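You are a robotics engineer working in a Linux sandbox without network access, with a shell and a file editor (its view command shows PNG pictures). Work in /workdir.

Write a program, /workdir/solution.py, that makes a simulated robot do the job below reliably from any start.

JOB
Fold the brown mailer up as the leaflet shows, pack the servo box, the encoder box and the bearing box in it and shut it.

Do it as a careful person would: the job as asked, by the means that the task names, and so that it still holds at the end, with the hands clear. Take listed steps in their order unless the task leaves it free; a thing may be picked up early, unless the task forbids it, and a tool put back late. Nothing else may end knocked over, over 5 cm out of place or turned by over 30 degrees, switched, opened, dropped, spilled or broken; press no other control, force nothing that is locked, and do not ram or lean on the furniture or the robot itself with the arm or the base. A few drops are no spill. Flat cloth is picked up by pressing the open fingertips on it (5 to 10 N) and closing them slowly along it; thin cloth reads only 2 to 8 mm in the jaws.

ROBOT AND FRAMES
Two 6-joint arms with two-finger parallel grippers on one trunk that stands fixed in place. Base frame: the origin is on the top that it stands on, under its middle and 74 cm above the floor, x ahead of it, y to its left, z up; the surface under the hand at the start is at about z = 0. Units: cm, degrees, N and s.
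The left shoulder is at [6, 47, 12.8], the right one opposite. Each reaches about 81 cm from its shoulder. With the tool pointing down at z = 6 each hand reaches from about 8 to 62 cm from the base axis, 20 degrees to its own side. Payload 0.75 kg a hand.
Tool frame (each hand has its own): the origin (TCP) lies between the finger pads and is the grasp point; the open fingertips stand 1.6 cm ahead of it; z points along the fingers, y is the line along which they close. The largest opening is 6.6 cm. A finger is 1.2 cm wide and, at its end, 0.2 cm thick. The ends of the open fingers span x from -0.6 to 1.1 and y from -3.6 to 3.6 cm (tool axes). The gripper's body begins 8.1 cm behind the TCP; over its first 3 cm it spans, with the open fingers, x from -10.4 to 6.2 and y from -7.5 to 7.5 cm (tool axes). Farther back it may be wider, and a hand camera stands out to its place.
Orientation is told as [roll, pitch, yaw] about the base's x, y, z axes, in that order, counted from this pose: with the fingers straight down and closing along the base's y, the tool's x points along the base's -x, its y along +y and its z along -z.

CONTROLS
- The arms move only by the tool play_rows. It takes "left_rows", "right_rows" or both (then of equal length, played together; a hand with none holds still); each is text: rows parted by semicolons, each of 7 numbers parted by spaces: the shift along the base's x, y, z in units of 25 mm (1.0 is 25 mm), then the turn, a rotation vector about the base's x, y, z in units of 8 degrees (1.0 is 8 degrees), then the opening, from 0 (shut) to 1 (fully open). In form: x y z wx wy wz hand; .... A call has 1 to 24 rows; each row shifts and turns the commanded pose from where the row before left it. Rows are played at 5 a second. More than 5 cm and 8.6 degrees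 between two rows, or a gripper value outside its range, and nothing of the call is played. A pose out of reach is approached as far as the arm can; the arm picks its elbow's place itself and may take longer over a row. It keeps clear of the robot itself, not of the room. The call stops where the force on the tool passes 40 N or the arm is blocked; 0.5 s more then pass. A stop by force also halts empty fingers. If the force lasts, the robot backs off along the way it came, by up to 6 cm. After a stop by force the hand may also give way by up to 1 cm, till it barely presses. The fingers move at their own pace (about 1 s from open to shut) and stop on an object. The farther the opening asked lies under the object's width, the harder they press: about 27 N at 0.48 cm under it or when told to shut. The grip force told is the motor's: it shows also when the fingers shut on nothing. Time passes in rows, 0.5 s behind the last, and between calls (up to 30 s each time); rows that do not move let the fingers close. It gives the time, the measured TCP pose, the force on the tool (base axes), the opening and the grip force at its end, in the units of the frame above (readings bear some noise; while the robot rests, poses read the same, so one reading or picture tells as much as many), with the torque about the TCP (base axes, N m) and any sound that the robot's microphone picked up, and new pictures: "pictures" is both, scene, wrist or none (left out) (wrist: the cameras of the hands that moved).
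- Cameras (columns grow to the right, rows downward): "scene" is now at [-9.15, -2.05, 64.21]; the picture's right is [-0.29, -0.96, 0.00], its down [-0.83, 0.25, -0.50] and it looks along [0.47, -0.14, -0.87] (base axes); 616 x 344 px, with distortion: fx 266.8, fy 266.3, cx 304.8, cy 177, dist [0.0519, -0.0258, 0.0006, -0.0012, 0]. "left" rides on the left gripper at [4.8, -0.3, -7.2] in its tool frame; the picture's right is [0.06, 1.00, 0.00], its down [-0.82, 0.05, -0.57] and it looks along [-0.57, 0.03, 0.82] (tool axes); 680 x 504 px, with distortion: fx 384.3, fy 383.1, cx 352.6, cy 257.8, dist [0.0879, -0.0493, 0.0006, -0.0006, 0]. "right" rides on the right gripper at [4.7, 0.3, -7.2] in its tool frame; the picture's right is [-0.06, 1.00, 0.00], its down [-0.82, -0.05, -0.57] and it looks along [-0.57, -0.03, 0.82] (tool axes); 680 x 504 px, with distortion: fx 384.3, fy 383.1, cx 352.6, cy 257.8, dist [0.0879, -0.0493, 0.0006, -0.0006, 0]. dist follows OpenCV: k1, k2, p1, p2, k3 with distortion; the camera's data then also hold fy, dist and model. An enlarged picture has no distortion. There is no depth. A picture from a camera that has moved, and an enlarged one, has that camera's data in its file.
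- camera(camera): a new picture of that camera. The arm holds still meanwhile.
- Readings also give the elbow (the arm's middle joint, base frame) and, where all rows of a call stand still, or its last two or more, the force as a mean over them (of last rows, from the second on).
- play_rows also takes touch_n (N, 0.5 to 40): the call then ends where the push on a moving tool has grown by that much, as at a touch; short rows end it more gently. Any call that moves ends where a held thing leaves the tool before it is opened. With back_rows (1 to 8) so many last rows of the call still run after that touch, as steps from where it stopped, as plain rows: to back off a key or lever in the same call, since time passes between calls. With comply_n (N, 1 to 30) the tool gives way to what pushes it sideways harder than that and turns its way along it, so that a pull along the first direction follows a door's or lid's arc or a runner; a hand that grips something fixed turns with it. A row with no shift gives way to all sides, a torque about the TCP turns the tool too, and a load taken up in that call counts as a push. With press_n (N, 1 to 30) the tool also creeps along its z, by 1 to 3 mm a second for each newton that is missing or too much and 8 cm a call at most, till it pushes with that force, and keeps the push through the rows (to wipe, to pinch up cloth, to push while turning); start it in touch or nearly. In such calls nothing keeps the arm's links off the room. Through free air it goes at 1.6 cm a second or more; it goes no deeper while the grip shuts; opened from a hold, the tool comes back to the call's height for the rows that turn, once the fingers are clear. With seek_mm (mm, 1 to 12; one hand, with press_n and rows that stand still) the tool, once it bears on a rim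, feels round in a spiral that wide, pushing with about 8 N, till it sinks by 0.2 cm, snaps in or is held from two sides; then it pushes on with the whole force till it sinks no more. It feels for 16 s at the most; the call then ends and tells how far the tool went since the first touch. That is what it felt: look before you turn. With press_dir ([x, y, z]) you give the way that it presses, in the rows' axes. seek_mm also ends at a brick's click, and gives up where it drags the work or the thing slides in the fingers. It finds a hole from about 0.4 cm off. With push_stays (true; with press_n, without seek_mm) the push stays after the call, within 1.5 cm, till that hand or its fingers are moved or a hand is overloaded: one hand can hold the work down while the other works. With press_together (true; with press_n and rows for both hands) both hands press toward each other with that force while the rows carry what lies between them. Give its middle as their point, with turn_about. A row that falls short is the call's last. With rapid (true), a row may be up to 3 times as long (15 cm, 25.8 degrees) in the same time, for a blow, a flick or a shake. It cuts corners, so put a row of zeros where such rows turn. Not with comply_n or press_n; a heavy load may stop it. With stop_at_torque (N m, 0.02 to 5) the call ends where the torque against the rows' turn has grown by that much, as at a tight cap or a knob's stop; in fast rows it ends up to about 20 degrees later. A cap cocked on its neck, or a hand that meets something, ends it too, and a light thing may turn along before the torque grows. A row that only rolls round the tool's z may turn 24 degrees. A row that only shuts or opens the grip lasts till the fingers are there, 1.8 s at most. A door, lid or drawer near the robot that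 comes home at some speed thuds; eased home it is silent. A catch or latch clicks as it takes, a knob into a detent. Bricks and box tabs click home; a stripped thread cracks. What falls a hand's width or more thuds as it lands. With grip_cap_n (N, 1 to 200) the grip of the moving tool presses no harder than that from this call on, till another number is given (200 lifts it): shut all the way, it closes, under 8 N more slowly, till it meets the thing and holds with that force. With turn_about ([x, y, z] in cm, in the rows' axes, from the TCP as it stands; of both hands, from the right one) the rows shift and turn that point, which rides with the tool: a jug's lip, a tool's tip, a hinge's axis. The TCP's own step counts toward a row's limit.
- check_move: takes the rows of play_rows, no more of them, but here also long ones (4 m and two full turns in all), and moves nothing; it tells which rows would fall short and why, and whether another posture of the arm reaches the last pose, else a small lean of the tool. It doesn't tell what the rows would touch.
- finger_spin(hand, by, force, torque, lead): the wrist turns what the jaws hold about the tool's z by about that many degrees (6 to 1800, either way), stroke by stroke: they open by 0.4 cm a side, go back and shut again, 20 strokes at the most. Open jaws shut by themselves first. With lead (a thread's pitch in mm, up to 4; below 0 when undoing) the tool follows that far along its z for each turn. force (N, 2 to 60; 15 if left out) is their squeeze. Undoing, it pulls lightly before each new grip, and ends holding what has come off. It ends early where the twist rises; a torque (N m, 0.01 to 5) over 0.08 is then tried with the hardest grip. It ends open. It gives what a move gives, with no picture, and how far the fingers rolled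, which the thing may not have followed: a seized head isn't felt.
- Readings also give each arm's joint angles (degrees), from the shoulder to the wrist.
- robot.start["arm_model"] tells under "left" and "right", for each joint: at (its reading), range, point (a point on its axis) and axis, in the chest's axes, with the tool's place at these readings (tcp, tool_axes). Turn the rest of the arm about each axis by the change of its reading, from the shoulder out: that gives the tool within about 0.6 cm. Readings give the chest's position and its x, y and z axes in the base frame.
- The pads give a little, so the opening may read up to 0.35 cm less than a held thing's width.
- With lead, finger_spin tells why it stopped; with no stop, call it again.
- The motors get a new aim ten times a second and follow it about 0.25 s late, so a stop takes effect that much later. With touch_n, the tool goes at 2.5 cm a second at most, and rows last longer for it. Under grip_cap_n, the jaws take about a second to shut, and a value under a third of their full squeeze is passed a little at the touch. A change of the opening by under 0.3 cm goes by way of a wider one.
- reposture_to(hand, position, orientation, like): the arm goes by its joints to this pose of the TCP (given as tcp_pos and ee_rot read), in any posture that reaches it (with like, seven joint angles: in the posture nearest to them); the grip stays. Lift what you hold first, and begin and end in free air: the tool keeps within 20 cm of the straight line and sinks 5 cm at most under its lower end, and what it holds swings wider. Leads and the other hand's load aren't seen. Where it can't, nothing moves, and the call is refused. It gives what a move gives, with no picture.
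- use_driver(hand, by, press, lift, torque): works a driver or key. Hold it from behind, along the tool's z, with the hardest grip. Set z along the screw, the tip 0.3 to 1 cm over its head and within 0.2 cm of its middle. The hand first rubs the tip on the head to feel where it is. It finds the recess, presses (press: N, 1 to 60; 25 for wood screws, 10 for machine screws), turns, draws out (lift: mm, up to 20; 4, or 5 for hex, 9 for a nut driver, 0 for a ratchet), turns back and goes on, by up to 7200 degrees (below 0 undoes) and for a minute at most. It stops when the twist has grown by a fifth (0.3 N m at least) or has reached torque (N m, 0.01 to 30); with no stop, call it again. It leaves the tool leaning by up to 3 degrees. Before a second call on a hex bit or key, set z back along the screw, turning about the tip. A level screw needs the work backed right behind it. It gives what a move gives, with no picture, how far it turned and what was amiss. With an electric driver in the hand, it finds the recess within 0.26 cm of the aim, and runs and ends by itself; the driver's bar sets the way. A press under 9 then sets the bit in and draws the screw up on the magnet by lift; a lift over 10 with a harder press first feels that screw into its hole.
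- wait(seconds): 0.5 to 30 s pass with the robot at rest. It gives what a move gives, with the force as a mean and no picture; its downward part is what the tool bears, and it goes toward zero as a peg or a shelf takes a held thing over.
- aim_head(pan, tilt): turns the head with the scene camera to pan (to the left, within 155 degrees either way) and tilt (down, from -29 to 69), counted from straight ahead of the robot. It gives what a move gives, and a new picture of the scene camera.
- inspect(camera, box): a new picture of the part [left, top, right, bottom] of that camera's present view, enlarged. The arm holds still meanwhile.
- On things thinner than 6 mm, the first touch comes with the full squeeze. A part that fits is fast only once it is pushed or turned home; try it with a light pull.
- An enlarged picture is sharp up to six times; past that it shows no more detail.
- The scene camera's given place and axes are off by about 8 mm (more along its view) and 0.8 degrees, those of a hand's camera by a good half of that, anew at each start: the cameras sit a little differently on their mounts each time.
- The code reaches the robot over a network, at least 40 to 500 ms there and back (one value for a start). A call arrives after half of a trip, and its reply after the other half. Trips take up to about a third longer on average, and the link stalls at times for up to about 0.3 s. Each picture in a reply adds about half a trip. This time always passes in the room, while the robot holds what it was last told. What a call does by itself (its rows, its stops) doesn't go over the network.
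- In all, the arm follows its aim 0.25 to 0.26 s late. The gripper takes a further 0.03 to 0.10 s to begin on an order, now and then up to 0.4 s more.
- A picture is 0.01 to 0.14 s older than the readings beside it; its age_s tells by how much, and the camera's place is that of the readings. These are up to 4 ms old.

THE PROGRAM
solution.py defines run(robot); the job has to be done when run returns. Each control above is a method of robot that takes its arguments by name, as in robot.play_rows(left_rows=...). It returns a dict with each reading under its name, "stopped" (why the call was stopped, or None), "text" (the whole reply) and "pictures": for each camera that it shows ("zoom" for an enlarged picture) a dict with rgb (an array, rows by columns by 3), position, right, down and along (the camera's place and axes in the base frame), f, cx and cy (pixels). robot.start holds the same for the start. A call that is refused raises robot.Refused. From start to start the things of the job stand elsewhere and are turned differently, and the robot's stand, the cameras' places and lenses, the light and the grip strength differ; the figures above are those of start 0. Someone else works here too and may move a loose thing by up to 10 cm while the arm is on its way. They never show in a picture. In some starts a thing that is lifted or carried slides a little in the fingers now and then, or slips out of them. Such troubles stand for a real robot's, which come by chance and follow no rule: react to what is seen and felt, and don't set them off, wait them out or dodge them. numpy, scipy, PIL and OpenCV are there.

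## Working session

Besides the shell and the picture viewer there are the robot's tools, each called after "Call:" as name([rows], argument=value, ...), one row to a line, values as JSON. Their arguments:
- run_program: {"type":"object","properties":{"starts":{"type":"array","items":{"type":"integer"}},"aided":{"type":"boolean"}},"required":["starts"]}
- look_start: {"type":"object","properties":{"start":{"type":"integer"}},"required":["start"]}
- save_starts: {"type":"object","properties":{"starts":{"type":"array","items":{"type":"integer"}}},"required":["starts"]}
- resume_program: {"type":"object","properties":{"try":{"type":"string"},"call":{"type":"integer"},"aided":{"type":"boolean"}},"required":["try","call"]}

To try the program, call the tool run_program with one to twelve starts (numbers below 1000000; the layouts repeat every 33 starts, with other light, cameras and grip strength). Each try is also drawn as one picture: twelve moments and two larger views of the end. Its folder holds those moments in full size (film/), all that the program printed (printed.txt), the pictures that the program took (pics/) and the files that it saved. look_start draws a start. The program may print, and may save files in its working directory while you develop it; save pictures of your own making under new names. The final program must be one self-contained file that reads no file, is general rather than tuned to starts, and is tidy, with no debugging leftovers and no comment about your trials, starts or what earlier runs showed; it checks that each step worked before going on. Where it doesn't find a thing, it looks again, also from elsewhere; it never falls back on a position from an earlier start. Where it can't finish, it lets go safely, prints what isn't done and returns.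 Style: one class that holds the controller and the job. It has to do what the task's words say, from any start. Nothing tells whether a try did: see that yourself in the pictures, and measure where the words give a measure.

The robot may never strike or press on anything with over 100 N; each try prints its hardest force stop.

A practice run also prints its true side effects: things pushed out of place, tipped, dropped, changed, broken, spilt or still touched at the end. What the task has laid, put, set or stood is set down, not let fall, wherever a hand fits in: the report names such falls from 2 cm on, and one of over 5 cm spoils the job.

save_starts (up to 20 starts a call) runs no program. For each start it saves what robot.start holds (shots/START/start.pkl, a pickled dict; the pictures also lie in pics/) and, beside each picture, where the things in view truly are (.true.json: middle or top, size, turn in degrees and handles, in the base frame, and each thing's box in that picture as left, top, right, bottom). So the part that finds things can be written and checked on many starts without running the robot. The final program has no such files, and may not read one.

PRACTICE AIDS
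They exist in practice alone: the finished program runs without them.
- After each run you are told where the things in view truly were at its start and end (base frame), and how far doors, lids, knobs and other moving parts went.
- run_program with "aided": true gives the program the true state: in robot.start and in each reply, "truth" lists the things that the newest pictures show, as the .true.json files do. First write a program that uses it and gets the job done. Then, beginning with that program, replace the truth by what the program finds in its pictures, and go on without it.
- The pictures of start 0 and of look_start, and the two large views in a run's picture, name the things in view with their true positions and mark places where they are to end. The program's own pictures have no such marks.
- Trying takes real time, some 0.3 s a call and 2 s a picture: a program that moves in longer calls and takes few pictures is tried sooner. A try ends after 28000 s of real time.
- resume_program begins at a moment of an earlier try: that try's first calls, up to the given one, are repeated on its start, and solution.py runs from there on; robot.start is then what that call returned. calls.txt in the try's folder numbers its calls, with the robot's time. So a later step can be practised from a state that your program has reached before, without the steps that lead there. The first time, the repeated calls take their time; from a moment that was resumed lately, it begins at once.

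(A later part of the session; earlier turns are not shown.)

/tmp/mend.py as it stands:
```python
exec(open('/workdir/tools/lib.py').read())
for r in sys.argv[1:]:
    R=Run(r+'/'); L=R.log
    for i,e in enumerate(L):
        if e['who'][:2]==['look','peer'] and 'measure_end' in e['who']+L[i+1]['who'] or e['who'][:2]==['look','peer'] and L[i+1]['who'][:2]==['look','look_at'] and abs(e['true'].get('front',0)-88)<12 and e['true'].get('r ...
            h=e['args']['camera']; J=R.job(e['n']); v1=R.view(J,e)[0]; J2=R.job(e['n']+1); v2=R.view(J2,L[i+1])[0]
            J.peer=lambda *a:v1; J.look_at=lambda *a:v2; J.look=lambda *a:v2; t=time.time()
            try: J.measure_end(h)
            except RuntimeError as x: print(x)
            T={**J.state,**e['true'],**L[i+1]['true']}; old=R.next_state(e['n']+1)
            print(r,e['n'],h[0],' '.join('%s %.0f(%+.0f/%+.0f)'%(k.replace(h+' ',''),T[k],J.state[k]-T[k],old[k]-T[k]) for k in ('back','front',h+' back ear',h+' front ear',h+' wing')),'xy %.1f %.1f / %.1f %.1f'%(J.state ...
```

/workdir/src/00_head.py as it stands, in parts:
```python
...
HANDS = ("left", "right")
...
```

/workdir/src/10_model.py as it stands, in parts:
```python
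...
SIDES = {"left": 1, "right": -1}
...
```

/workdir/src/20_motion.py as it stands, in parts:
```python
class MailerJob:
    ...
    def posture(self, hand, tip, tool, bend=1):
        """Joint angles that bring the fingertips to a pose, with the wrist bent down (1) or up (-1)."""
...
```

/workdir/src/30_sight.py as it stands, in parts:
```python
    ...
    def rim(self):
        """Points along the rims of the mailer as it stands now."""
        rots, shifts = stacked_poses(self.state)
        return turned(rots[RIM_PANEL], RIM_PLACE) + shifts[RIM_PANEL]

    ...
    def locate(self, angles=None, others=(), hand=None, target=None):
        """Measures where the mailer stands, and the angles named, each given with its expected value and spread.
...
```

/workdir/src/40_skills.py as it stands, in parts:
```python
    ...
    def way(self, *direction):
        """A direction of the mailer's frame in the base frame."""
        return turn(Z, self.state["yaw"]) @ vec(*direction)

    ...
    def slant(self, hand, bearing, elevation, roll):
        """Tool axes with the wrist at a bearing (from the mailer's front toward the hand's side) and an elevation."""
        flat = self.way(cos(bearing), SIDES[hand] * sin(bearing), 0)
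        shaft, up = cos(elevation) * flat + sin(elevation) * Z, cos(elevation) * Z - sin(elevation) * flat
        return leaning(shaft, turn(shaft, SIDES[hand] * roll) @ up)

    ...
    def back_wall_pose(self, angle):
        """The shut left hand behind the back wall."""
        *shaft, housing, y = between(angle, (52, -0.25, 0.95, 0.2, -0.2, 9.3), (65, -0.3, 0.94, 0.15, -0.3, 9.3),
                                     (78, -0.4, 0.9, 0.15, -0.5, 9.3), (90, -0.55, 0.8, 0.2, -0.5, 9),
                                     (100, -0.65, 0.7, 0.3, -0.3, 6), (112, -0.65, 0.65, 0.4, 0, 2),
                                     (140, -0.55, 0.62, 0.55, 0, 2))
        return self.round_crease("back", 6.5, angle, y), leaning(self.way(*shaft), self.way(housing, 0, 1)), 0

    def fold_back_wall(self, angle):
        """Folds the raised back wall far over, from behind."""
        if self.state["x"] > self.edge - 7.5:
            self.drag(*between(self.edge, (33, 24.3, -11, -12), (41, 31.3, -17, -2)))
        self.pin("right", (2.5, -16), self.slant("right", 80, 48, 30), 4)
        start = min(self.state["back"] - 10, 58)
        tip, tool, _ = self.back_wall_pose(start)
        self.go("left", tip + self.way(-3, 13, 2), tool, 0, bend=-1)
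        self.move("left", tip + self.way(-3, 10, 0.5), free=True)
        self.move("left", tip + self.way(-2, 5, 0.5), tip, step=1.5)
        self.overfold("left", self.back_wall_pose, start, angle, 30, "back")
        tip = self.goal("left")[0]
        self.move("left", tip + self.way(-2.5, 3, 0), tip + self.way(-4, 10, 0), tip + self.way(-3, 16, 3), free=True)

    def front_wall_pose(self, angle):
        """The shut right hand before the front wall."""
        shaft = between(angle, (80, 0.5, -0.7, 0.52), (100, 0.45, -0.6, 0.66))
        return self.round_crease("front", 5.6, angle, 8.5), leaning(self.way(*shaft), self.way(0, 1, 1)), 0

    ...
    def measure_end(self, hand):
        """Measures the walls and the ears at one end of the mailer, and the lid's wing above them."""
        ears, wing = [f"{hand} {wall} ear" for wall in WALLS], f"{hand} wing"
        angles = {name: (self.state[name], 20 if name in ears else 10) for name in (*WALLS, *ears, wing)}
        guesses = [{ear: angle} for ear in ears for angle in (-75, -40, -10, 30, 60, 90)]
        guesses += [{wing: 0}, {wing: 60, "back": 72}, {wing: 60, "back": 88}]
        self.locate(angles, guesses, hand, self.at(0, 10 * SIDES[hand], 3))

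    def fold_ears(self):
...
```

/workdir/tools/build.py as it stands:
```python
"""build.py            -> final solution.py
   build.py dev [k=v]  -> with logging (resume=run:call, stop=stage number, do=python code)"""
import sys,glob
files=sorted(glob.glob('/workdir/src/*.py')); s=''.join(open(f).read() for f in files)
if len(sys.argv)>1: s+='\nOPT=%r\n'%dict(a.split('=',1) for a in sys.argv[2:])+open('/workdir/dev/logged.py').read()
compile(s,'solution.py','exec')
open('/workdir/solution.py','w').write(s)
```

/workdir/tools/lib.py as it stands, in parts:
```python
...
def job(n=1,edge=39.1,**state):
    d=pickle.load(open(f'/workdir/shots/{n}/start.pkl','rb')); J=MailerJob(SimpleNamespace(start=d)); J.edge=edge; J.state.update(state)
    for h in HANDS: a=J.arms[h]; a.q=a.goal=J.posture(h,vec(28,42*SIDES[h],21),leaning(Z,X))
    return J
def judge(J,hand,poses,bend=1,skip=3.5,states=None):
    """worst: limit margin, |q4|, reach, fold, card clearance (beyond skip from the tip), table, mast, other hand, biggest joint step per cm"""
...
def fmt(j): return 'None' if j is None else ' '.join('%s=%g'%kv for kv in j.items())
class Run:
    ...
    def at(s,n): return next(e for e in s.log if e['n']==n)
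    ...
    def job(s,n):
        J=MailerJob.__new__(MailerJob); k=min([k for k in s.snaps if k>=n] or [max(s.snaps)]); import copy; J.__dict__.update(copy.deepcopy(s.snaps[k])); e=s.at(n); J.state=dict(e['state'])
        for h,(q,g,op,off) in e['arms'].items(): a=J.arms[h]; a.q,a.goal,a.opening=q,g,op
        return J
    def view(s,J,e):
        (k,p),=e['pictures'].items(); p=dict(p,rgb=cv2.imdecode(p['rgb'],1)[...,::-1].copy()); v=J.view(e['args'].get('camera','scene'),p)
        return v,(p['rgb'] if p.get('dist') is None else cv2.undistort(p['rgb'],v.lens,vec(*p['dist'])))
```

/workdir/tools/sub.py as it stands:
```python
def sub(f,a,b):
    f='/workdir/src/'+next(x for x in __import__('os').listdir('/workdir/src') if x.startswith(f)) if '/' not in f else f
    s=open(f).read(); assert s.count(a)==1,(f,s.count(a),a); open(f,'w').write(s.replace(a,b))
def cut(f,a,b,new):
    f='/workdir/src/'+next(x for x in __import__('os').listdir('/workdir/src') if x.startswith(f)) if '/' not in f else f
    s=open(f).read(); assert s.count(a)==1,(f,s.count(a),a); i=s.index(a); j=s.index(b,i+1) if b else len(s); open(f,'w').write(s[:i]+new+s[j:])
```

```bash
cd /workdir && sed -n '/== 2/,/== 3/p' runs/075_start106/trace.txt | cut -c1-200; python3 tools/cl.py 075_start106 195 215 | cut -c1-220
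```

```text
#89 == 2 raise_walls
#89 lift the back wall t=204 real=270
#89 slide the blank t=204 real=270
#97    has_moved x=14.9(+0.3) y=15.3 yaw=16 sup 0.82 
#102    act x=28.9 y=-15.3 yaw=5  
#104    act x=29.9 y=-19.3 yaw=1  
#106    act x=29.8 y=-19.6(-0.3) yaw=0  
#113    attempt x=29.4 y=-20.0 yaw=-0  
#131    has_moved x=29.4 y=-20.6(-0.3) yaw=0  
#141    measure_b x=29.7 y=-21.0(-0.3) yaw=5 back=48(-4) LbackE=8 RbackE=3(+3)  
#141 fold the back wall up t=334 real=502
#141 slide the blank t=334 real=502
#151    has_moved x=29.7 y=-21.0(-0.3) yaw=5 sup 0.84 
#154    act x=26.0 y=-13.6(-0.3) yaw=-7 sup 0.84 
#156    act x=25.2 y=-11.9(-0.3) yaw=-10  
#163    attempt x=25.2 y=-11.5 yaw=-10 sup 0.85 
#170    has_moved x=25.2 y=-11.3 yaw=-9  
#175 STOP ['fold_back_wall', 'attempt'] in row 3 (left hand): the force on the tool passed its limit at 40 N (the rea
#175 TROUBLE stopped in row 3 (left hand): the force on the tool passed its limit at 40 N (the readings are from  ['<lambda>', 'fold_back_wall', 'move', 'play', 'call']
#176 SHORT ['back_out', 'let_go'] left  row 4 (row 4: the arm would meet the robot's body; short by 1.1 cm and
#186    measure_b x=25.2 y=-11.3 yaw=-10 back=45(-4) LbackE=13(+5) RbackE=5(+5)  
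#186 fold the back wall up t=417 real=634
#193    has_moved x=25.3 y=-11.2(-0.3) yaw=-9  
#201    has_moved x=25.4 y=-11.3(-0.3) yaw=-10 back=138(-2) LbackE!-5 RbackE!-6  
#217    measure_b x=25.8 y=-11.3(-0.3) yaw=-11 back=84(-5) LbackE=-27 RbackE=-35(+2)  
#217 fold the front wall up t=509 real=762
#230    has_moved x=25.7 y=-11.8(-0.3) yaw=-11  
#235    has_moved x=24.8 y=-11.9(-0.3) yaw=-14 front=140(+3)  
#257    measure_f x=24.4 y=-11.9 yaw=-15 front=94 LfrontE=-33 RfrontE=-33  
#257 == 3 fold_ears
195 go/fold_back reposture_to  
196 go/fold_back  l[-15.2 22.1 5.4] miss[-0.1 -0.1 -0.0] F[6 -5 9] op0.0  
197 fold_back/attempt  l[-14.9 19.4 4.0] miss[0.2 0.2 -0.0] F[-2 11 15] op0.0  
198 fold_back/attempt  l[-12.1 9.1 4.2] miss[0.1 -0.0 0.7] F[-8 17 19] op0.0  
199 overfold/fold_back  l[-2.5 1.6 5.0] miss[-0.5 -0.1 0.2] F[-9 16 6] op0.0 back=135 LbackE=1 lid=-4  
200 overfold/fold_back  l[-2.1 1.3 4.7] miss[-0.8 -0.5 1.1] F[-16 18 13] op0.0 RbackE=-5 back=140 LbackE=-4  
201 look/look_at inspect  
202 overfold/fold_back  l[-1.9 1.1 4.5] miss[-0.9 -0.6 1.2] F[-17 19 14] op0.0 RbackE=-11 back=142 LbackE=-11  
203 overfold/fold_back  l[-1.7 1.0 4.3] miss[-0.8 -0.7 1.3] F[-16 19 14] op0.0 x=25.6 RbackE=-17 back=145 LbackE=-17  
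204 overfold/fold_back  l[-1.6 0.9 4.2] miss[-0.8 -0.8 1.5] F[-15 16 14] op0.0 RbackE=-21 LbackE=-21  
205 overfold/fold_back  l[-1.5 0.9 4.1] miss[-0.8 -0.8 1.7] F[-16 19 18] op0.0 RbackE=-24 back=148 LbackE=-24  
206 overfold/fold_back wait l[-1.3 0.9 3.9] miss[-0.6 -0.8 1.5] F[-11 9 12] op0.0 r[2.3 -16.6 0.7] miss[0.8 0.7 -0.6] F[0 -3 28] op0.0 RbackE=-35 back=150 LbackE=-35  
207 overfold/fold_back  l[-1.3 0.9 3.8] miss[-0.6 -0.8 1.8] F[-7 2 11] op0.0 RbackE=-37 LbackE=-37  
208 overfold/fold_back  l[-1.2 0.9 3.7] miss[-0.7 -0.8 2.0] F[-9 7 18] op0.0 RbackE=-41 back=152 LbackE=-41  
209 overfold/fold_back  l[-1.1 0.9 3.6] miss[-0.6 -0.8 2.2] F[-13 13 19] op0.0 RbackE=-47 back=154 LbackE=-47  
210 overfold/fold_back wait l[-1.0 0.9 3.2] miss[-0.4 -0.8 1.8] F[-7 5 13] op0.0 r[2.2 -16.7 0.7] miss[0.8 0.7 -0.6] F[1 -3 27] op0.0 RbackE=-65 back=158 LbackE=-64  
211 overfold/fold_back wait l[-0.9 0.8 3.2] miss[-0.4 -0.8 1.8] F[-7 4 13] op0.0 r[2.2 -16.7 0.7] miss[0.8 0.7 -0.6] F[0 -2 28] op0.0  
212 overfold/fold_back wait l[-0.9 0.8 3.2] miss[-0.3 -0.8 1.8] F[-5 2 10] op0.0 r[2.2 -16.7 0.7] miss[0.8 0.7 -0.6] F[1 -3 27] op0.0  
213 overfold/fold_back wait l[-0.8 0.8 3.2] miss[-0.3 -0.8 1.8] F[-5 2 12] op0.0 r[2.2 -16.7 0.7] miss[0.8 0.7 -0.6] F[0 -2 27] op0.0  
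214 overfold/fold_back wait l[-0.8 0.8 3.2] miss[-0.3 -0.8 1.8] F[-4 1 10] op0.0 r[2.2 -16.6 0.7] miss[0.8 0.7 -0.6] F[0 -2 27] op0.0  
215 overfold/fold_back  l[-9.5 9.0 6.7] miss[-0.0 0.0 0.5] F[-2 -1 10] op0.0 RbackE=-38 back=90 LbackE=-27  
```

```bash
cd /workdir && python3 tools/cl.py 075_start106 170 178 | cut -c1-220; echo; python3 tools/cl.py 075_start109 202 208 | cut -c1-220; echo;  python3 tools/cl.py 075_start70 193 199 | cut -c1-220; echo; python3 tools/cl.py 075_start67 168 174 | cut -c1-220; cat tools/cl.py
```

```text
170 look/look_at inspect  
171 go/fold_back  l[14.2 42.2 19.4] miss[0.2 0.3 -0.3] F[14 -5 3] op0.0  
172 go/fold_back reposture_to  
173 go/fold_back  l[-15.0 22.2 5.6] miss[-0.0 -0.0 0.1] F[4 -5 9] op0.0  
174 fold_back/attempt  l[-14.9 19.5 4.1] miss[0.1 0.3 0.1] F[-4 14 22] op0.0  
175 fold_back/attempt  l[-14.6 18.2 4.3] miss[0.0 0.0 0.0] F[2 -7 3] op0.0 STOP 
176 back_out/let_go  l[-16.0 23.1 4.9] miss[0.9 -3.6 -1.0] F[1 -7 -15] op0.0  
177 back_out/let_go  l[-16.1 23.4 9.7] miss[-0.2 0.3 0.3] F[7 -7 -18] op0.0  
178 back_out/let_go 1 r[2.2 -16.5 0.8] miss[0.0 0.0 -0.0] F[-6 -1 7] op0.0  

202 go/fold_back  l[12.5 44.2 17.8] miss[0.0 0.0 -0.4] F[14 -4 1] op0.0  
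203 go/fold_back reposture_to  
204 go/fold_back  l[-15.8 22.2 5.2] miss[-0.2 -0.2 -0.0] F[4 -4 9] op0.0  
205 fold_back/attempt  l[-15.2 19.7 3.9] miss[0.3 0.3 0.1] F[-1 11 20] op0.0  
206 fold_back/attempt  l[-12.2 9.4 4.0] miss[0.2 -0.0 0.8] F[-5 15 18] op0.0  
207 overfold/fold_back  l[-2.3 2.1 5.0] miss[-0.4 -0.2 0.3] F[-8 13 6] op0.0 LbackE=-0 back=135 lid=-6  
208 overfold/fold_back  l[-2.0 1.8 4.8] miss[-0.6 -0.4 0.7] F[-12 14 11] op0.0 LbackE=-3 back=139 RbackE=-4  

193 look/look_at inspect  
194 go/fold_back  l[13.8 43.5 18.7] miss[0.0 0.3 -0.5] F[15 -5 0] op0.0  
195 go/fold_back reposture_to  
196 go/fold_back  l[-15.1 22.5 5.6] miss[-0.1 -0.1 0.1] F[5 -5 9] op0.0  
197 fold_back/attempt  l[-14.8 19.9 4.0] miss[0.1 0.3 -0.0] F[-2 8 8] op0.0  
198 fold_back/attempt  l[-12.0 9.7 4.3] miss[-0.0 0.0 0.7] F[-7 17 18] op0.0  
199 overfold/fold_back  l[-2.6 2.1 5.4] miss[-0.2 -0.1 0.2] F[-8 15 6] op0.0 Louter=-2 back=131 LbackE=3 lid=-1  

168 look/look_at inspect  
169 go/fold_back  l[12.9 45.4 18.4] miss[-0.4 0.1 -0.5] F[14 -6 2] op0.0  
170 go/fold_back reposture_to  
171 go/fold_back  l[-15.3 22.4 5.8] miss[-0.2 0.0 0.1] F[2 -6 9] op0.0  
172 fold_back/attempt  l[-14.9 19.4 4.1] miss[0.2 0.1 -0.1] F[-2 10 8] op0.0  
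173 fold_back/attempt  l[-12.0 9.3 4.2] miss[0.1 -0.0 0.5] F[-6 16 14] op0.0  
174 overfold/fold_back  l[-2.1 1.5 4.9] miss[-0.8 -0.5 0.9] F[-12 21 11] op0.0 LbackE=-2 back=138 RbackE=-3  
"""cl.py RUN a b : logged calls with tips in the (true) mailer frame, miss from goal, force"""
exec(open('/workdir/tools/lib.py').read())
np.set_printoptions(precision=1,floatmode='fixed')
R=Run(sys.argv[1]); J=R.job(int(sys.argv[2])); last={}
f=lambda v,p=1:' '.join('%.*f'%(p,x) for x in v)
for e in R.log:
    if int(sys.argv[2])<=e['n']<=int(sys.argv[3]):
        T={**e['state'],**e['true']}; out=[]
        for h,(q,g,op,off) in e['arms'].items():
            if h+'_rows' in e['args'] or e['call']=='wait' and h+'_force' in e:
                a=J.arms[h]; a.q,a.goal=q,g; tip=J.pose(h)[0]; Rm=turn(Z,T['yaw'])
                out.append('%s[%s] miss[%s] F[%s] op%.1f'%(h[0],f((tip-vec(T['x'],T['y'],0))@Rm),f((tip-J.goal(h)[0])@Rm),f(np.array(e[h+'_force'])@Rm,0),op))
        ch=['%s=%.*f'%(k.replace('left ','L').replace('right ','R').replace(' ear','E'),k in'xy',v) for k,v in e['true'].items() if last and abs(v-last.get(k,v))>(.25 if k in 'xy' else 1.5)]
        for k,v in e['true'].items():
            if k not in last or abs(v-last[k])>(.25 if k in 'xy' else 1.5): last[k]=v
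        print(e['n'],'/'.join(w[:9] for w in e['who']),e['call'] if e['call']!='play_rows' else e['args'].get('press_n',''),*out,*ch,'STOP' if e.get('stopped') else '',e.get('heard') or '')
```

```bash
cd /workdir && cat > /tmp/scan.py <<'EOF'
exec(open('/workdir/tools/lib.py').read())
for edge,x,y,yaw in ((34,25.2,-11.5,-10),(34,25.2,-13,-10),(34,25.2,-14.5,-10),(34,25.2,-13,-14),(34,25.2,-14.5,-14),(39,29.5,-15.5,-4.5)):
    J=job(4,edge,x=x,y=y,yaw=yaw,back=50)
    pin=(J.at(2.5,-16,.6),J.slant('right',80,48,30),0)
    print((x,y,yaw)); print('  pin  ',fmt(judge(J,'right',[pin]))); a=J.arms['right']; a.q=a.goal=J.posture('right',*pin[:2]); a.opening=0
    tip,tool,_=J.back_wall_pose(40)
    print('  appr ',fmt(judge(J,'left',[(tip+J.way(*d),tool,0) for d in ((-3,13,2),(-3,10,.5),(-2,5,.5),(0,0,0))],-1)), 'fold at 10: %.0f'%J.posture('left',tip+J.way(-3,10,.5),tool,-1)[2])
    A=list(range(40,156,5)); print('  push ',fmt(judge(J,'left',[J.back_wall_pose(t) for t in A],-1,states=[dict(back=max(t,50)) for t in A])))
    J=job(4,edge,x=x+.3,y=y-.5,yaw=yaw-1,back=85); pin=(J.at(-1.5,16.3,.6),J.slant('left',85,58,90),0)
    print('  pinL ',fmt(judge(J,'left',[pin]))); a=J.arms['left']; a.q=a.goal=J.posture('left',*pin[:2]); a.opening=0
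    A=list(range(0,156,5)); print('  front',fmt(judge(J,'right',[J.front_wall_pose(t) for t in A],states=[dict(front=t) for t in A])))
    J.state['back']=50; r=J.rim(); print('  lid to mast %.1f'%np.hypot(r[:,0],r[:,1]).min())
EOF
python3 /tmp/scan.py
```

```text
(25.2, -11.5, -10)
  pin   lim=25.1 q4=42.9 reach=19.9 fold=152.9 card=1.7 table=2 mast=36.1 hand=63.9 step=0
  appr  lim=14.8 q4=62.4 reach=27.6 fold=163.2 card=-1 table=-0.1 mast=11 hand=28.8 step=11.2 fold at 10: 158
  push  lim=40.1 q4=17.6 reach=42.1 fold=137.1 card=-1.1 table=-0.1 mast=7.6 hand=17.8 step=11.6
  pinL  lim=47.4 q4=38.1 reach=40.4 fold=107.6 card=2.4 table=2.7 mast=24.9 hand=41.1 step=0
  front lim=26.7 q4=52.7 reach=47.5 fold=104.6 card=-0.6 table=4 mast=27.5 hand=8 step=3
  lid to mast 3.3
(25.2, -13, -10)
  pin   lim=24.5 q4=44.8 reach=19.6 fold=153.5 card=1.7 table=2 mast=37.3 hand=65.3 step=0
  appr  lim=17.4 q4=60.3 reach=29 fold=160.6 card=-1.1 table=-0.1 mast=9.8 hand=28.8 step=11.3 fold at 10: 155
  push  lim=38 q4=17.1 reach=43.6 fold=134.1 card=-1.1 table=-0.1 mast=7.6 hand=17.8 step=12
  pinL  lim=45.7 q4=38.4 reach=41.6 fold=104.5 card=2.4 table=2.7 mast=24.3 hand=39.7 step=0
  front lim=27.8 q4=53.3 reach=46.8 fold=107.2 card=-0.6 table=4 mast=28.1 hand=8 step=3
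  lid to mast 3.8
(25.2, -14.5, -10)
  pin   lim=24.1 q4=46.7 reach=19.4 fold=153.9 card=1.7 table=2 mast=38.6 hand=66.8 step=0
  appr  lim=20 q4=58.2 reach=30.4 fold=158 card=-1.1 table=-0.1 mast=8.8 hand=28.8 step=11.5 fold at 10: 152
  push  lim=35.9 q4=16.9 reach=45 fold=131 card=-1.1 table=-0.1 mast=7.3 hand=17.8 step=12.3
  pinL  lim=43.9 q4=38.8 reach=42.8 fold=101.3 card=2.4 table=2.7 mast=23.8 hand=38.4 step=0
  front lim=28.7 q4=53.8 reach=46.1 fold=109.7 card=-0.6 table=4 mast=28.8 hand=8 step=2.9
  lid to mast 4.5
(25.2, -13, -14)
  pin   lim=20.4 q4=42 reach=17.5 fold=157.6 card=1.7 table=2 mast=36.3 hand=65.6 step=0
  appr  lim=19.2 q4=61.2 reach=28.9 fold=158.8 card=-1.1 table=-0.1 mast=11.7 hand=28.8 step=11 fold at 10: 154
  push  lim=38.5 q4=13.4 reach=43.2 fold=134.2 card=-1.1 table=-0.1 mast=8.4 hand=17.8 step=12.1
  pinL  lim=43.5 q4=42.6 reach=43 fold=100.7 card=2.4 table=2.7 mast=25.8 hand=39.5 step=0
  front lim=29.7 q4=50.4 reach=45.4 fold=109.3 card=-0.6 table=4 mast=28.2 hand=8 step=3.3
  lid to mast 4.2
(25.2, -14.5, -14)
  pin   lim=20 q4=44.2 reach=17.3 fold=158 card=1.7 table=2 mast=37.6 hand=67 step=0
  appr  lim=21.6 q4=59.2 reach=30.3 fold=156.4 card=-1.1 table=-0.1 mast=10.7 hand=28.8 step=11.2 fold at 10: 152
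  push  lim=36.5 q4=12.8 reach=44.7 fold=131.2 card=-1.1 table=-0.1 mast=8.5 hand=17.8 step=12.4
  pinL  lim=41.7 q4=43.1 reach=44.2 fold=97.5 card=2.4 table=2.7 mast=25.4 hand=38.1 step=0
  front lim=30.6 q4=51.1 reach=44.7 fold=111.7 card=-0.6 table=4 mast=28.9 hand=8 step=3.2
  lid to mast 4.6
(29.5, -15.5, -4.5)
  pin   lim=38.5 q4=53 reach=26.4 fold=139.5 card=1.7 table=2 mast=43.2 hand=67.5 step=0
  appr  lim=24.5 q4=54.5 reach=32.9 fold=153.5 card=-1.1 table=-0.1 mast=9.3 hand=28.8 step=11.8 fold at 10: 148
  push  lim=32 q4=18.7 reach=47.6 fold=125.4 card=-1.1 table=-0.1 mast=8.8 hand=17.8 step=12.9
  pinL  lim=41.6 q4=38 reach=44.3 fold=97.2 card=2.4 table=2.7 mast=25.5 hand=37.7 step=0
  front lim=20.9 q4=62.4 reach=51.2 fold=99.7 card=-0.6 table=4 mast=32.9 hand=8 step=2.4
  lid to mast 8.8
```

```bash
cd /workdir && cat > /tmp/ed.py <<'EOF'
exec(open('/workdir/tools/sub.py').read())
sub('40','(33, 24.3, -11, -12), (41, 31.3, -17, -2)','(33, 24.3, -14, -11), (41, 31.3, -17, -2)')
sub('40','''        self.locate(angles, guesses, hand, self.at(0, 10 * SIDES[hand], 3))
''','''        self.locate({**angles, "lid": (0, 5)}, guesses, hand, self.at(0, 10 * SIDES[hand], 3))
''')
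sub('40','"""Measures the walls and the ears at one end of the mailer, and the lid\'s wing above them."""','"""Measures the walls and the ears at one end of the mailer, and the lid and its wing above them."""')
EOF
python3 /tmp/ed.py; sed -i "s/for k in ('back','front',/for k in ('back','lid','front',/" /tmp/mend.py; timeout 560 python3 /tmp/mend.py 075_start109 075_start106 075_start70 075_start105 075_start108 | cut -c7-
```

```text
art109 287 l back 84(+0/-4) lid -6(-1/+6) front 90(+1/+1) back ear -26(+0/+2) front ear -36(-0/-0) wing -0(-2/+2) xy -0.0 0.3 / -0.0 0.3 2s
art109 303 l back 81(-1/-5) lid -6(+1/+6) front 90(+1/+1) back ear 90(-1/-11) front ear -36(-0/+0) wing -0(-0/+3) xy 0.0 0.2 / 0.0 0.2 2s
art109 318 l back 81(-1/-5) lid -6(+1/+6) front 82(+0/+0) back ear 90(-1/-4) front ear 88(+0/-1) wing -0(-1/+3) xy 0.0 0.3 / 0.0 0.3 2s
art109 342 r back 82(-0/-5) lid -6(-0/+6) front 90(+1/+1) back ear -31(+1/+3) front ear -36(-0/-0) wing -11(-1/+3) xy -0.0 0.3 / -0.0 0.3 2s
art109 358 r back 80(-1/-5) lid -7(+1/+7) front 90(+1/+1) back ear 89(+0/-4) front ear -36(-0/-0) wing -11(+0/+4) xy -0.1 0.3 / -0.1 0.3 3s
art109 376 r back 80(-2/-5) lid -7(+1/+7) front 83(+0/+0) back ear 89(+0/-5) front ear 88(+0/+0) wing -11(+1/+4) xy -0.0 0.3 / -0.0 0.3 3s
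art109 398 r back 89(-1/-5) lid -6(+1/+6) front 89(+0/+0) back ear 89(+1/-1) front ear 88(+1/+1) wing -8(-1/+3) xy -0.0 0.3 / -0.0 0.2 3s
art109 427 r back 90(-0/-4) lid -6(-0/+6) front 89(+1/+1) back ear 89(+1/-1) front ear 88(+1/+1) wing -7(-2/+3) xy -0.1 0.2 / -0.1 0.2 3s
art109 456 r back 90(-0/-5) lid -6(-0/+6) front 88(+0/+0) back ear 89(+2/-1) front ear 88(+0/+0) wing -7(-2/+3) xy -0.1 0.2 / -0.1 0.2 3s
art106 280 l back 87(-1/-4) lid -4(+0/+4) front 90(+1/+1) back ear -29(+0/+1) front ear -33(-0/-0) wing -1(-2/+1) xy 0.2 -0.3 / 0.2 -0.3 3s
art106 296 l back 82(-1/-4) lid -4(+1/+4) front 90(+1/+1) back ear 91(+0/-1) front ear -33(-1/-1) wing -1(-1/+1) xy 0.1 -0.2 / 0.1 -0.2 4s
art106 312 l back 82(-1/-4) lid -4(+1/+4) front 83(+1/+1) back ear 91(+0/-1) front ear 90(-0/-1) wing -1(-1/+1) xy 0.2 -0.2 / 0.2 -0.2 3s
art106 336 r back 83(-2/-4) lid -4(+1/+4) front 90(+1/+1) back ear -34(+1/+2) front ear -33(+0/+0) wing -8(-0/+1) xy 0.2 -0.3 / 0.2 -0.2 3s
art106 352 r back 81(-2/-4) lid -5(+1/+5) front 90(+1/+1) back ear 92(-2/-3) front ear -33(+1/+1) wing -7(-1/+1) xy 0.2 -0.2 / 0.2 -0.2 3s
art106 368 r back 81(-1/-4) lid -5(+1/+5) front 83(+1/+1) back ear 92(-2/-3) front ear 90(-1/-1) wing -7(-1/+1) xy 0.2 -0.3 / 0.2 -0.3 3s
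art106 390 r back 91(-1/-4) lid -4(+0/+4) front 89(+0/+1) back ear 92(-1/-2) front ear 90(-2/-3) wing -6(-1/+2) xy 0.2 -0.3 / 0.2 -0.3 3s
art70 281 l back 86(+0/-1) lid -1(-1/+1) front 90(+1/+1) back ear -27(+1/+2) front ear -38(-0/-0) wing -0(-2/-1) xy 0.2 0.2 / 0.2 0.2 2s
art70 297 l back 82(-1/-2) lid -1(+0/+1) front 90(+1/+1) back ear 92(-1/-2) front ear -38(-0/-0) wing -0(-1/-0) xy 0.2 0.3 / 0.2 0.3 2s
art70 315 l back 82(-1/-2) lid -1(+0/+1) front 83(+0/+0) back ear 92(-1/-2) front ear 88(-2/-2) wing -0(-1/-0) xy 0.2 0.3 / 0.2 0.3 2s
art70 339 r back 82(-0/-2) lid -2(-1/+2) front 90(+1/+1) back ear -32(+2/+2) front ear -38(+0/-0) wing -9(-1/-0) xy 0.2 0.4 / 0.2 0.4 2s
art70 355 r back 81(-1/-2) lid -2(+0/+2) front 90(+1/+1) back ear 91(+0/-0) front ear -38(-0/-0) wing -8(-1/+0) xy 0.2 0.3 / 0.2 0.3 2s
art70 370 r back 81(-1/-2) lid -2(+0/+2) front 83(+1/+1) back ear 91(+0/-1) front ear 91(+0/-1) wing -8(-1/-0) xy 0.2 0.3 / 0.2 0.3 2s
art70 392 r back 90(-0/-2) lid -2(-1/+2) front 88(+1/+1) back ear 91(+2/-0) front ear 91(+0/+1) wing -7(-2/-0) xy 0.2 0.3 / 0.2 0.3 3s
art105 264 l back 82(-1/-1) lid -1(+1/+1) front 90(+1/+1) back ear -24(-1/-0) front ear -37(-1/-1) wing 0(-2/-2) xy 0.6 0.3 / 0.6 0.3 3s
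art105 280 l back 81(-0/-1) lid -1(-0/+1) front 90(+1/+1) back ear 89(+1/+1) front ear -37(-1/-1) wing 0(-1/-1) xy 0.6 0.3 / 0.6 0.3 2s
art105 295 l back 81(-0/-1) lid -0(-0/+0) front 83(+0/+0) back ear 89(+2/+2) front ear 88(+1/+1) wing 0(-2/-1) xy 0.6 0.4 / 0.6 0.4 2s
art105 319 r back 81(-0/-1) lid -0(-0/+0) front 90(+1/+1) back ear -28(+0/+1) front ear -37(-1/-1) wing 0(-1/-1) xy 0.6 0.5 / 0.6 0.5 4s
art105 335 r back 79(-0/-1) lid -0(-0/+0) front 90(+1/+1) back ear 88(+1/+2) front ear -37(-1/-1) wing 0(-1/-1) xy 0.5 0.4 / 0.5 0.4 3s
art105 350 r back 79(-0/-1) lid -0(-0/+0) front 84(+0/+0) back ear 88(+2/+2) front ear 91(+1/+1) wing 0(-2/-1) xy 0.6 0.4 / 0.6 0.4 2s
art105 372 r back 89(-0/-1) lid -0(-1/+0) front 92(-1/-1) back ear 88(+1/+2) front ear 91(-0/-0) wing 1(-1/-1) xy 0.6 0.6 / 0.6 0.6 2s
art108 250 l back 86(+0/-0) lid 0(-0/-0) front 90(+1/+1) back ear -21(+1/+1) front ear -37(-0/-0) wing 0(-1/-1) xy -0.4 -0.4 / -0.4 -0.4 3s
art108 266 l back 79(-1/-0) lid 0(+0/-0) front 90(+1/+1) back ear 91(-0/-1) front ear -37(-0/-0) wing 0(-1/-1) xy -0.4 -0.4 / -0.4 -0.4 3s
art108 281 l back 79(-1/-0) lid 0(+0/-0) front 83(+0/+0) back ear 91(-0/-0) front ear 88(-2/-2) wing 0(-1/-1) xy -0.4 -0.3 / -0.4 -0.3 2s
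art108 305 r back 79(-0/-0) lid 0(-0/-0) front 89(+1/+1) back ear -24(+0/+0) front ear -37(-1/-1) wing 0(-2/-2) xy -0.3 -0.3 / -0.3 -0.3 2s
art108 321 r back 76(-0/-0) lid 0(-0/-0) front 89(+1/+1) back ear 90(+2/+2) front ear -37(-1/-1) wing 0(-2/-2) xy -0.3 -0.3 / -0.3 -0.3 2s
art108 339 r back 76(+0/-0) lid 0(-0/+0) front 85(+0/+1) back ear 90(+2/+2) front ear 89(-0/+0) wing 0(-2/-2) xy -0.3 -0.3 / -0.3 -0.4 2s
art108 361 r back 90(-0/-0) lid 0(-0/-0) front 89(+1/+1) back ear 90(+2/+1) front ear 89(+1/+1) wing 1(-1/-1) xy -0.3 -0.3 / -0.3 -0.3 2s
```

```bash
cd /workdir && diff old/src7/40_skills.py src/40_skills.py; cat > /tmp/mback.py <<'EOF'
exec(open('/workdir/tools/lib.py').read())
for r in sys.argv[1:]:
    R=Run(r+'/'); L=R.log
    ns=[int(l.split()[0][1:]) for l in open(R.dir+'/trace.txt') if 'measure_b' in l]
    for n in ns:
        e=R.at(n)
        if e['call']!='inspect': continue
        T={**e['state'],**e['true']}; out=[]
        for lid in (None,3,5):
            J=R.job(n); v=R.view(J,e)[0]; J.look_at=lambda *a:v; J.look=lambda *a:v
            ex=55 if T['back']<70 else 88
            ears={f"{h} back ear":(-15,15) if ex>70 else (3,4) for h in HANDS}
            try: J.locate({"back":(ex,20),**ears,**({'lid':(0,lid)} if lid else {})},[dict(back=a) for a in (0,25,45,65,80,100)])
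            except RuntimeError as x: print(x)
            out.append('b%+.0f l%+.0f xy%+.1f%+.1f'%tuple(J.state[k]-T[k] for k in ('back','lid','x','y')))
        print(r[4:],n,'back %.0f lid %.0f |'%(T['back'],T['lid']),' | '.join(out),flush=True)
EOF
timeout 500 python3 /tmp/mback.py 075_start109 075_start106 075_start70 075_start105 075_start108 075_start67 075_start78
```

```text
246c246
<             self.drag(*between(self.edge, (33, 24.3, -11, -12), (41, 31.3, -17, -2)))
---
>             self.drag(*between(self.edge, (33, 24.3, -14, -11), (41, 31.3, -17, -2)))
327c327
<         """Measures the walls and the ears at one end of the mailer, and the lid's wing above them."""
---
>         """Measures the walls and the ears at one end of the mailer, and the lid and its wing above them."""
332c332
<         self.locate(angles, guesses, hand, self.at(0, 10 * SIDES[hand], 3))
---
>         self.locate({**angles, "lid": (0, 5)}, guesses, hand, self.at(0, 10 * SIDES[hand], 3))
start109 167 back 53 lid -6 | b-5 l+6 xy+0.2+0.2 | b-1 l+2 xy+0.2+0.2 | b-0 l+0 xy+0.2+0.2
start109 227 back 82 lid -6 | b-4 l+6 xy+0.2+0.1 | b-2 l+3 xy+0.2+0.1 | b-1 l+2 xy+0.2+0.1
start106 141 back 52 lid -5 | b-4 l+5 xy-0.0-0.3 | b-1 l+2 xy-0.0-0.3 | b-0 l+0 xy-0.0-0.3
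start106 217 back 90 lid -4 | b-5 l+4 xy+0.0-0.3 | b-5 l+3 xy+0.0-0.3 | b-5 l+3 xy+0.0-0.3
start70 164 back 51 lid -2 | b-2 l+2 xy+0.2+0.2 | b-0 l+0 xy+0.2+0.2 | b-0 l-0 xy+0.2+0.2
start70 219 back 89 lid -1 | b-4 l+1 xy+0.2+0.2 | b-5 l-12 xy+0.2+0.2 | b-4 l-18 xy+0.2+0.2
start105 151 back 53 lid -0 | b+0 l+0 xy+0.8+0.4 | b+0 l-0 xy+0.8+0.4 | b+0 l-1 xy+0.7+0.4
start105 202 back 82 lid 0 | b-0 l-0 xy+0.7+0.4 | b-0 l+0 xy+0.7+0.4 | b-0 l+0 xy+0.7+0.4
start108 137 back 51 lid 0 | b+0 l+0 xy-0.8-0.5 | b+0 l-0 xy-0.8-0.5 | b+0 l-1 xy-0.8-0.5
start108 188 back 89 lid 0 | b-3 l-0 xy-0.6-0.4 | b-4 l+1 xy-0.6-0.4 | b-4 l+1 xy-0.6-0.4
start67 140 back 51 lid -0 | b-0 l+0 xy+0.2+0.2 | b+0 l-0 xy+0.2+0.2 | b+0 l-0 xy+0.2+0.2
start67 193 back 90 lid 1 | b-3 l-1 xy+0.1+0.1 | b-5 l+1 xy+0.1+0.1 | b-5 l+1 xy+0.1+0.1
start78 162 back 52 lid -0 | b-0 l+0 xy+0.2-0.3 | b+0 l-0 xy+0.1-0.3 | b+0 l-0 xy+0.1-0.3
start78 215 back 92 lid 1 | b-2 l-1 xy+0.2-0.3 | b-3 l+1 xy+0.3-0.3 | b-3 l+1 xy+0.3-0.3
```

```bash
cd /workdir && timeout 500 python3 tools/dry.py 4 7 10 18 2>&1 | tail -16; python3 tools/build.py && cp -r src old/src8 && awk 'length>120' solution.py | wc -l; grep -n "OPT\|truth\|open(" solution.py; wc -l solution.py
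```

```text
   4 draw_out
   4 left ['stow', 'w'] reach 57 [63. 40. 56. 17. 87. 61.]
The mailer is folded, packed and shut.
4 calls 447 pics 89 sum 942054.908 17s
The mailer is folded, packed and shut.
7 calls 425 pics 84 sum 929681.423 17s
   10 draw_out
The mailer is folded, packed and shut.
10 calls 445 pics 89 sum 926743.360 16s
   18 draw_out
   18 left ['fold_back_wall', 'w'] folded 162 [ 61.   7. 162. -19. -71. -18.]
The mailer is folded, packed and shut.
18 calls 445 pics 89 sum 927188.345 18s
0
1751 solution.py
```

Call:
run_program(starts=[20,21,22,23,24,25,26,27,28,29])

```text
start 20: the program ran to its end; ended at 374 s after 203 calls; force stops 0; side effects: none; picture: runs/076_start20/film.png
truly, at the start (base frame, cm): brown mailer middle [13.4, -4.2, 0.2], turned 90.0 degrees; servo box middle [21.2, -37.5, 0.9], turned -13.0 degrees; brown mailer inside top [13.0, -4.2, 0.3], turned 90.0 degrees; encoder box middle [18.4, 28.8, 0.8], turned 170.0 degrees; bearing box middle [8.6, 30.3, 0.8], turned 128.0 degrees; brown mailer right front ear middle [23.6, 9.2, 0.2], turned to -0.0 degrees (shut 90.0, open 0.0); brown mailer front wall middle [23.6, -4.3, 0.2], turned to 0.0 degrees (shut 90.0, open 0.0); brown mailer left front ear middle [23.5, -17.8, 0.2], turned to -0.0 degrees (shut 90.0, open 0.0); brown mailer left outer wall middle [13.3, -18.7, 0.2], turned to 0.0 degrees (shut 90.0, open 0.0); brown mailer right inner wall middle [13.5, 18.2, 0.2], turned to 0.0 degrees (shut 90.0, open 0.0); brown mailer right wall top middle [13.4, 14.2, 0.2], turned to 0.0 degrees (shut 90.0, open 0.0); brown mailer left wall top middle [13.3, -22.7, 0.2], turned to 0.0 degrees (shut 90.0, open 0.0); brown mailer right outer wall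 middle [13.4, 10.3, 0.2], turned to -0.0 degrees (shut 90.0, open 0.0); brown mailer left inner wall middle [13.3, -26.7, 0.2], turned to 0.0 degrees (shut 90.0, open 0.0); brown mailer back wall middle [3.0, -4.2, 0.2], turned to -0.0 degrees (shut 90.0, open 0.0); brown mailer left back ear middle [3.1, -17.7, 0.2], turned to 0.0 degrees (shut 90.0, open 0.0)
truly, at the end (base frame, cm): brown mailer middle [24.9, -20.3, 0.2], turned 91.0 degrees; servo box middle [28.4, -51.7, 0.9], turned 0.0 degrees; brown mailer inside top [24.5, -20.3, 0.3], turned 91.0 degrees; encoder box middle [27.3, 52.4, 0.8], turned -179.0 degrees; bearing box middle [27.5, 43.0, 0.8], turned 179.0 degrees; brown mailer left inner wall middle [25.2, -42.7, 0.2], turned to -0.0 degrees (shut 90.0, open 0.0); brown mailer left wall top middle [25.1, -38.7, 0.2], turned to 0.0 degrees (shut 90.0, open 0.0); brown mailer left outer wall middle [25.1, -34.8, 0.2], turned to 0.0 degrees (shut 90.0, open 0.0); brown mailer left front ear middle [35.2, -33.7, 0.1], turned to 0.0 degrees (shut 90.0, open 0.0); brown mailer left back ear middle [14.9, -33.9, 0.2], turned to 0.0 degrees (shut 90.0, open 0.0); brown mailer front wall middle [35.2, -20.2, 0.1], turned to -1.6 degrees (shut 90.0, open 0.0); brown mailer left lid wing middle [4.5, -32.9, 0.2], turned to 0.0 degrees (shut 90.0, open 0.0); brown mailer back wall middle [14.6, -20.4, 0.2], turned to 0.7 degrees (shut 90.0, open 0.0); brown mailer lid middle [4.5, -20.5, 0.2], turned to -1.0 degrees (shut 90.0, open 0.0); brown mailer right front ear middle [35.0, -6.6, 0.1], turned to 0.0 degrees (shut 90.0, open 0.0); brown mailer right outer wall middle [24.8, -5.8, 0.2], turned to -0.0 degrees (shut 90.0, open 0.0)
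truly, parts that move: brown mailer right front ear turns from 90 (shut) to 0 (open) degrees: -0 at the start, -0 to -0 on the way, 0 at the end; brown mailer front wall turns from 90 (shut) to 0 (open) degrees: 0 at the start, -3.1 to 0.1 on the way, -1.6 at the end; brown mailer left front ear turns from 90 (shut) to 0 (open) degrees: -0 at the start, -0 to -0 on the way, 0 at the end; brown mailer left outer wall turns from 90 (shut) to 0 (open) degrees: 0 at the start, 0 to 1.6 on the way, 0 at the end; brown mailer right inner wall turns from 90 (shut) to 0 (open) degrees: 0 at the start, 0 to 0 on the way, -0 at the end; brown mailer right wall top turns from 90 (shut) to 0 (open) degrees: 0 at the start, 0 to 0.1 on the way, 0 at the end; brown mailer left wall top turns from 90 (shut) to 0 (open) degrees: 0 at the start, 0 to 0 on the way, 0 at the end; brown mailer right outer wall turns from 90 (shut) to 0 (open) degrees: -0 at the start, -0 to -0 on the way, -0 at the end
Trying to lift the back wall: the left hand falls short of its way.
Trying to lift the back wall: the left hand falls short of its way.
Trying to lift the back wall: the left hand falls short of its way.
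Stopped, could not lift the back wall. Not done: raising the front and back wall, folding the ears, locking the side walls, folding the lid's flaps, packing the boxes, shutting the lid.

start 21: the program ran to its end; ended at 1431 s after 627 calls; force stops 0; side effects: none; picture: runs/076_start21/film.png
truly, at the start (base frame, cm): brown mailer middle [17.9, -5.1, 0.2], turned 111.0 degrees; servo box middle [22.6, -39.5, 0.9], turned -140.0 degrees; brown mailer inside top [17.5, -5.3, 0.3], turned 111.0 degrees; encoder box middle [26.1, 20.8, 0.8], turned 115.0 degrees; bearing box middle [9.1, 30.8, 0.8], turned -82.0 degrees; brown mailer left front ear middle [32.2, -14.1, 0.2], turned to -0.0 degrees (shut 90.0, open 0.0); brown mailer left outer wall middle [23.1, -18.7, 0.2], turned to 0.0 degrees (shut 90.0, open 0.0); brown mailer left wall top middle [24.5, -22.4, 0.2], turned to 0.0 degrees (shut 90.0, open 0.0); brown mailer left inner wall middle [25.9, -26.1, 0.2], turned to 0.0 degrees (shut 90.0, open 0.0); brown mailer right front ear middle [22.5, 11.1, 0.2], turned to -0.0 degrees (shut 90.0, open 0.0); brown mailer front wall middle [27.5, -1.5, 0.2], turned to 0.0 degrees (shut 90.0, open 0.0); brown mailer left back ear middle [13.2, -21.4, 0.2], turned to 0.0 degrees (shut 90.0, open 0.0); brown mailer right outer wall middle [12.7, 8.4, 0.2], turned to -0.0 degrees (shut 90.0, open 0.0); brown mailer right wall top middle [11.2, 12.1, 0.2], turned to 0.0 degrees (shut 90.0, open 0.0); brown mailer right inner wall middle [9.8, 15.8, 0.2], turned to 0.0 degrees (shut 90.0, open 0.0); brown mailer back wall middle [8.2, -8.9, 0.2], turned to -0.0 degrees (shut 90.0, open 0.0)
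truly, at the end (base frame, cm): brown mailer middle [23.2, -3.0, 0.2], turned 92.0 degrees; servo box middle [24.2, -8.3, 1.2], turned -178.0 degrees; brown mailer inside top [22.8, -3.0, 0.3], turned 92.0 degrees; encoder box middle [24.0, -2.7, 1.1], turned -179.0 degrees; bearing box middle [24.0, 2.6, 1.1], turned 2.0 degrees; brown mailer left wall top middle [23.6, -13.5, 7.4], turned to 94.5 degrees (shut 90.0, open 0.0); brown mailer left outer wall middle [23.6, -13.8, 3.8], turned to 89.7 degrees (shut 90.0, open 0.0); brown mailer left inner wall middle [23.6, -13.1, 3.8], turned to 85.0 degrees (shut 90.0, open 0.0); brown mailer left lid wing middle [23.5, -12.6, 4.5], turned to 91.5 degrees (shut 90.0, open 0.0); brown mailer right wall top middle [22.8, 7.5, 7.5], turned to 85.2 degrees (shut 90.0, open 0.0); brown mailer right outer wall middle [22.8, 7.9, 3.8], turned to 89.6 degrees (shut 90.0, open 0.0); brown mailer right inner wall middle [22.8, 7.2, 3.9], turned to 94.2 degrees (shut 90.0, open 0.0); brown mailer right lid wing middle [22.8, 6.6, 4.5], turned to 92.0 degrees (shut 90.0, open 0.0); brown mailer lid middle [23.2, -3.0, 7.2], turned to 91.0 degrees (shut 90.0, open 0.0); brown mailer front wall middle [29.9, -2.7, 3.8], turned to 88.9 degrees (shut 90.0, open 0.0); brown mailer tuck flap middle [29.6, -2.7, 3.7], turned to 88.7 degrees (shut 90.0, open 0.0)
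truly, parts that move: brown mailer left front ear turns from 90 (shut) to 0 (open) degrees: -0 at the start, -69.5 to 147.3 on the way, 89.6 at the end; brown mailer left outer wall turns from 90 (shut) to 0 (open) degrees: 0 at the start, -0.1 to 90.3 on the way, 89.7 at the end; brown mailer left wall top turns from 90 (shut) to 0 (open) degrees: 0 at the start, 0 to 99.4 on the way, 94.5 at the end; brown mailer left inner wall turns from 90 (shut) to 0 (open) degrees: 0 at the start, -0.1 to 109.5 on the way, 85 at the end; brown mailer right front ear turns from 90 (shut) to 0 (open) degrees: -0 at the start, -69.5 to 147.6 on the way, 89.6 at the end; brown mailer front wall turns from 90 (shut) to 0 (open) degrees: 0 at the start, -2.8 to 159.8 on the way, 88.9 at the end; brown mailer left back ear turns from 90 (shut) to 0 (open) degrees: 0 at the start, -52 to 146.8 on the way, 89.6 at the end; brown mailer right outer wall turns from 90 (shut) to 0 (open) degrees: -0 at the start, -2.4 to 90.3 on the way, 89.6 at the end
The mailer is folded, packed and shut.

start 22: the program ran to its end; ended at 1433 s after 618 calls; force stops 0; side effects: none; picture: runs/076_start22/film.png
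truly, at the start (base frame, cm): brown mailer middle [23.0, -0.7, 0.2], turned 66.0 degrees; servo box middle [31.0, -42.0, 0.9], turned 70.0 degrees; brown mailer inside top [22.6, -0.6, 0.3], turned 66.0 degrees; encoder box middle [19.4, 25.9, 0.8], turned 46.0 degrees; bearing box middle [21.5, 36.7, 0.8], turned 121.0 degrees; brown mailer front wall middle [32.4, -4.9, 0.2], turned to 0.0 degrees (shut 90.0, open 0.0); brown mailer left front ear middle [26.9, -17.2, 0.2], turned to -0.0 degrees (shut 90.0, open 0.0); brown mailer right front ear middle [37.7, 7.6, 0.2], turned to -0.0 degrees (shut 90.0, open 0.0); brown mailer left outer wall middle [17.2, -14.0, 0.2], turned to 0.0 degrees (shut 90.0, open 0.0); brown mailer right wall top middle [30.4, 16.2, 0.2], turned to 0.0 degrees (shut 90.0, open 0.0); brown mailer right inner wall middle [32.0, 19.8, 0.2], turned to 0.0 degrees (shut 90.0, open 0.0); brown mailer right outer wall middle [28.8, 12.5, 0.2], turned to -0.0 degrees (shut 90.0, open 0.0); brown mailer left wall top middle [15.6, -17.7, 0.2], turned to 0.0 degrees (shut 90.0, open 0.0); brown mailer right back ear middle [19.1, 15.7, 0.2], turned to 0.0 degrees (shut 90.0, open 0.0); brown mailer back wall middle [13.6, 3.4, 0.2], turned to -0.0 degrees (shut 90.0, open 0.0); brown mailer left inner wall middle [14.0, -21.3, 0.2], turned to 0.0 degrees (shut 90.0, open 0.0)
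truly, at the end (base frame, cm): brown mailer middle [23.8, -2.9, 0.2], turned 90.0 degrees; servo box middle [24.6, -8.1, 1.2], turned 0.0 degrees; brown mailer inside top [23.4, -2.9, 0.3], turned 90.0 degrees; encoder box middle [24.7, -2.7, 1.1], turned -1.0 degrees; bearing box middle [24.8, 2.6, 1.1], turned 179.0 degrees; brown mailer left wall top middle [23.9, -13.4, 7.5], turned to 88.4 degrees (shut 90.0, open 0.0); brown mailer left outer wall middle [23.9, -13.8, 3.8], turned to 89.6 degrees (shut 90.0, open 0.0); brown mailer left inner wall middle [23.9, -13.0, 3.9], turned to 91.1 degrees (shut 90.0, open 0.0); brown mailer left lid wing middle [23.8, -12.5, 4.5], turned to 92.9 degrees (shut 90.0, open 0.0); brown mailer right wall top middle [23.8, 7.6, 7.5], turned to 84.5 degrees (shut 90.0, open 0.0); brown mailer right outer wall middle [23.8, 8.0, 3.8], turned to 89.7 degrees (shut 90.0, open 0.0); brown mailer right inner wall middle [23.8, 7.2, 3.9], turned to 94.9 degrees (shut 90.0, open 0.0); brown mailer right lid wing middle [23.7, 6.8, 4.5], turned to 91.1 degrees (shut 90.0, open 0.0); brown mailer lid middle [23.8, -2.9, 7.2], turned to 91.0 degrees (shut 90.0, open 0.0); brown mailer front wall middle [30.5, -2.9, 3.8], turned to 89.2 degrees (shut 90.0, open 0.0); brown mailer tuck flap middle [30.2, -2.9, 3.7], turned to 88.7 degrees (shut 90.0, open 0.0)
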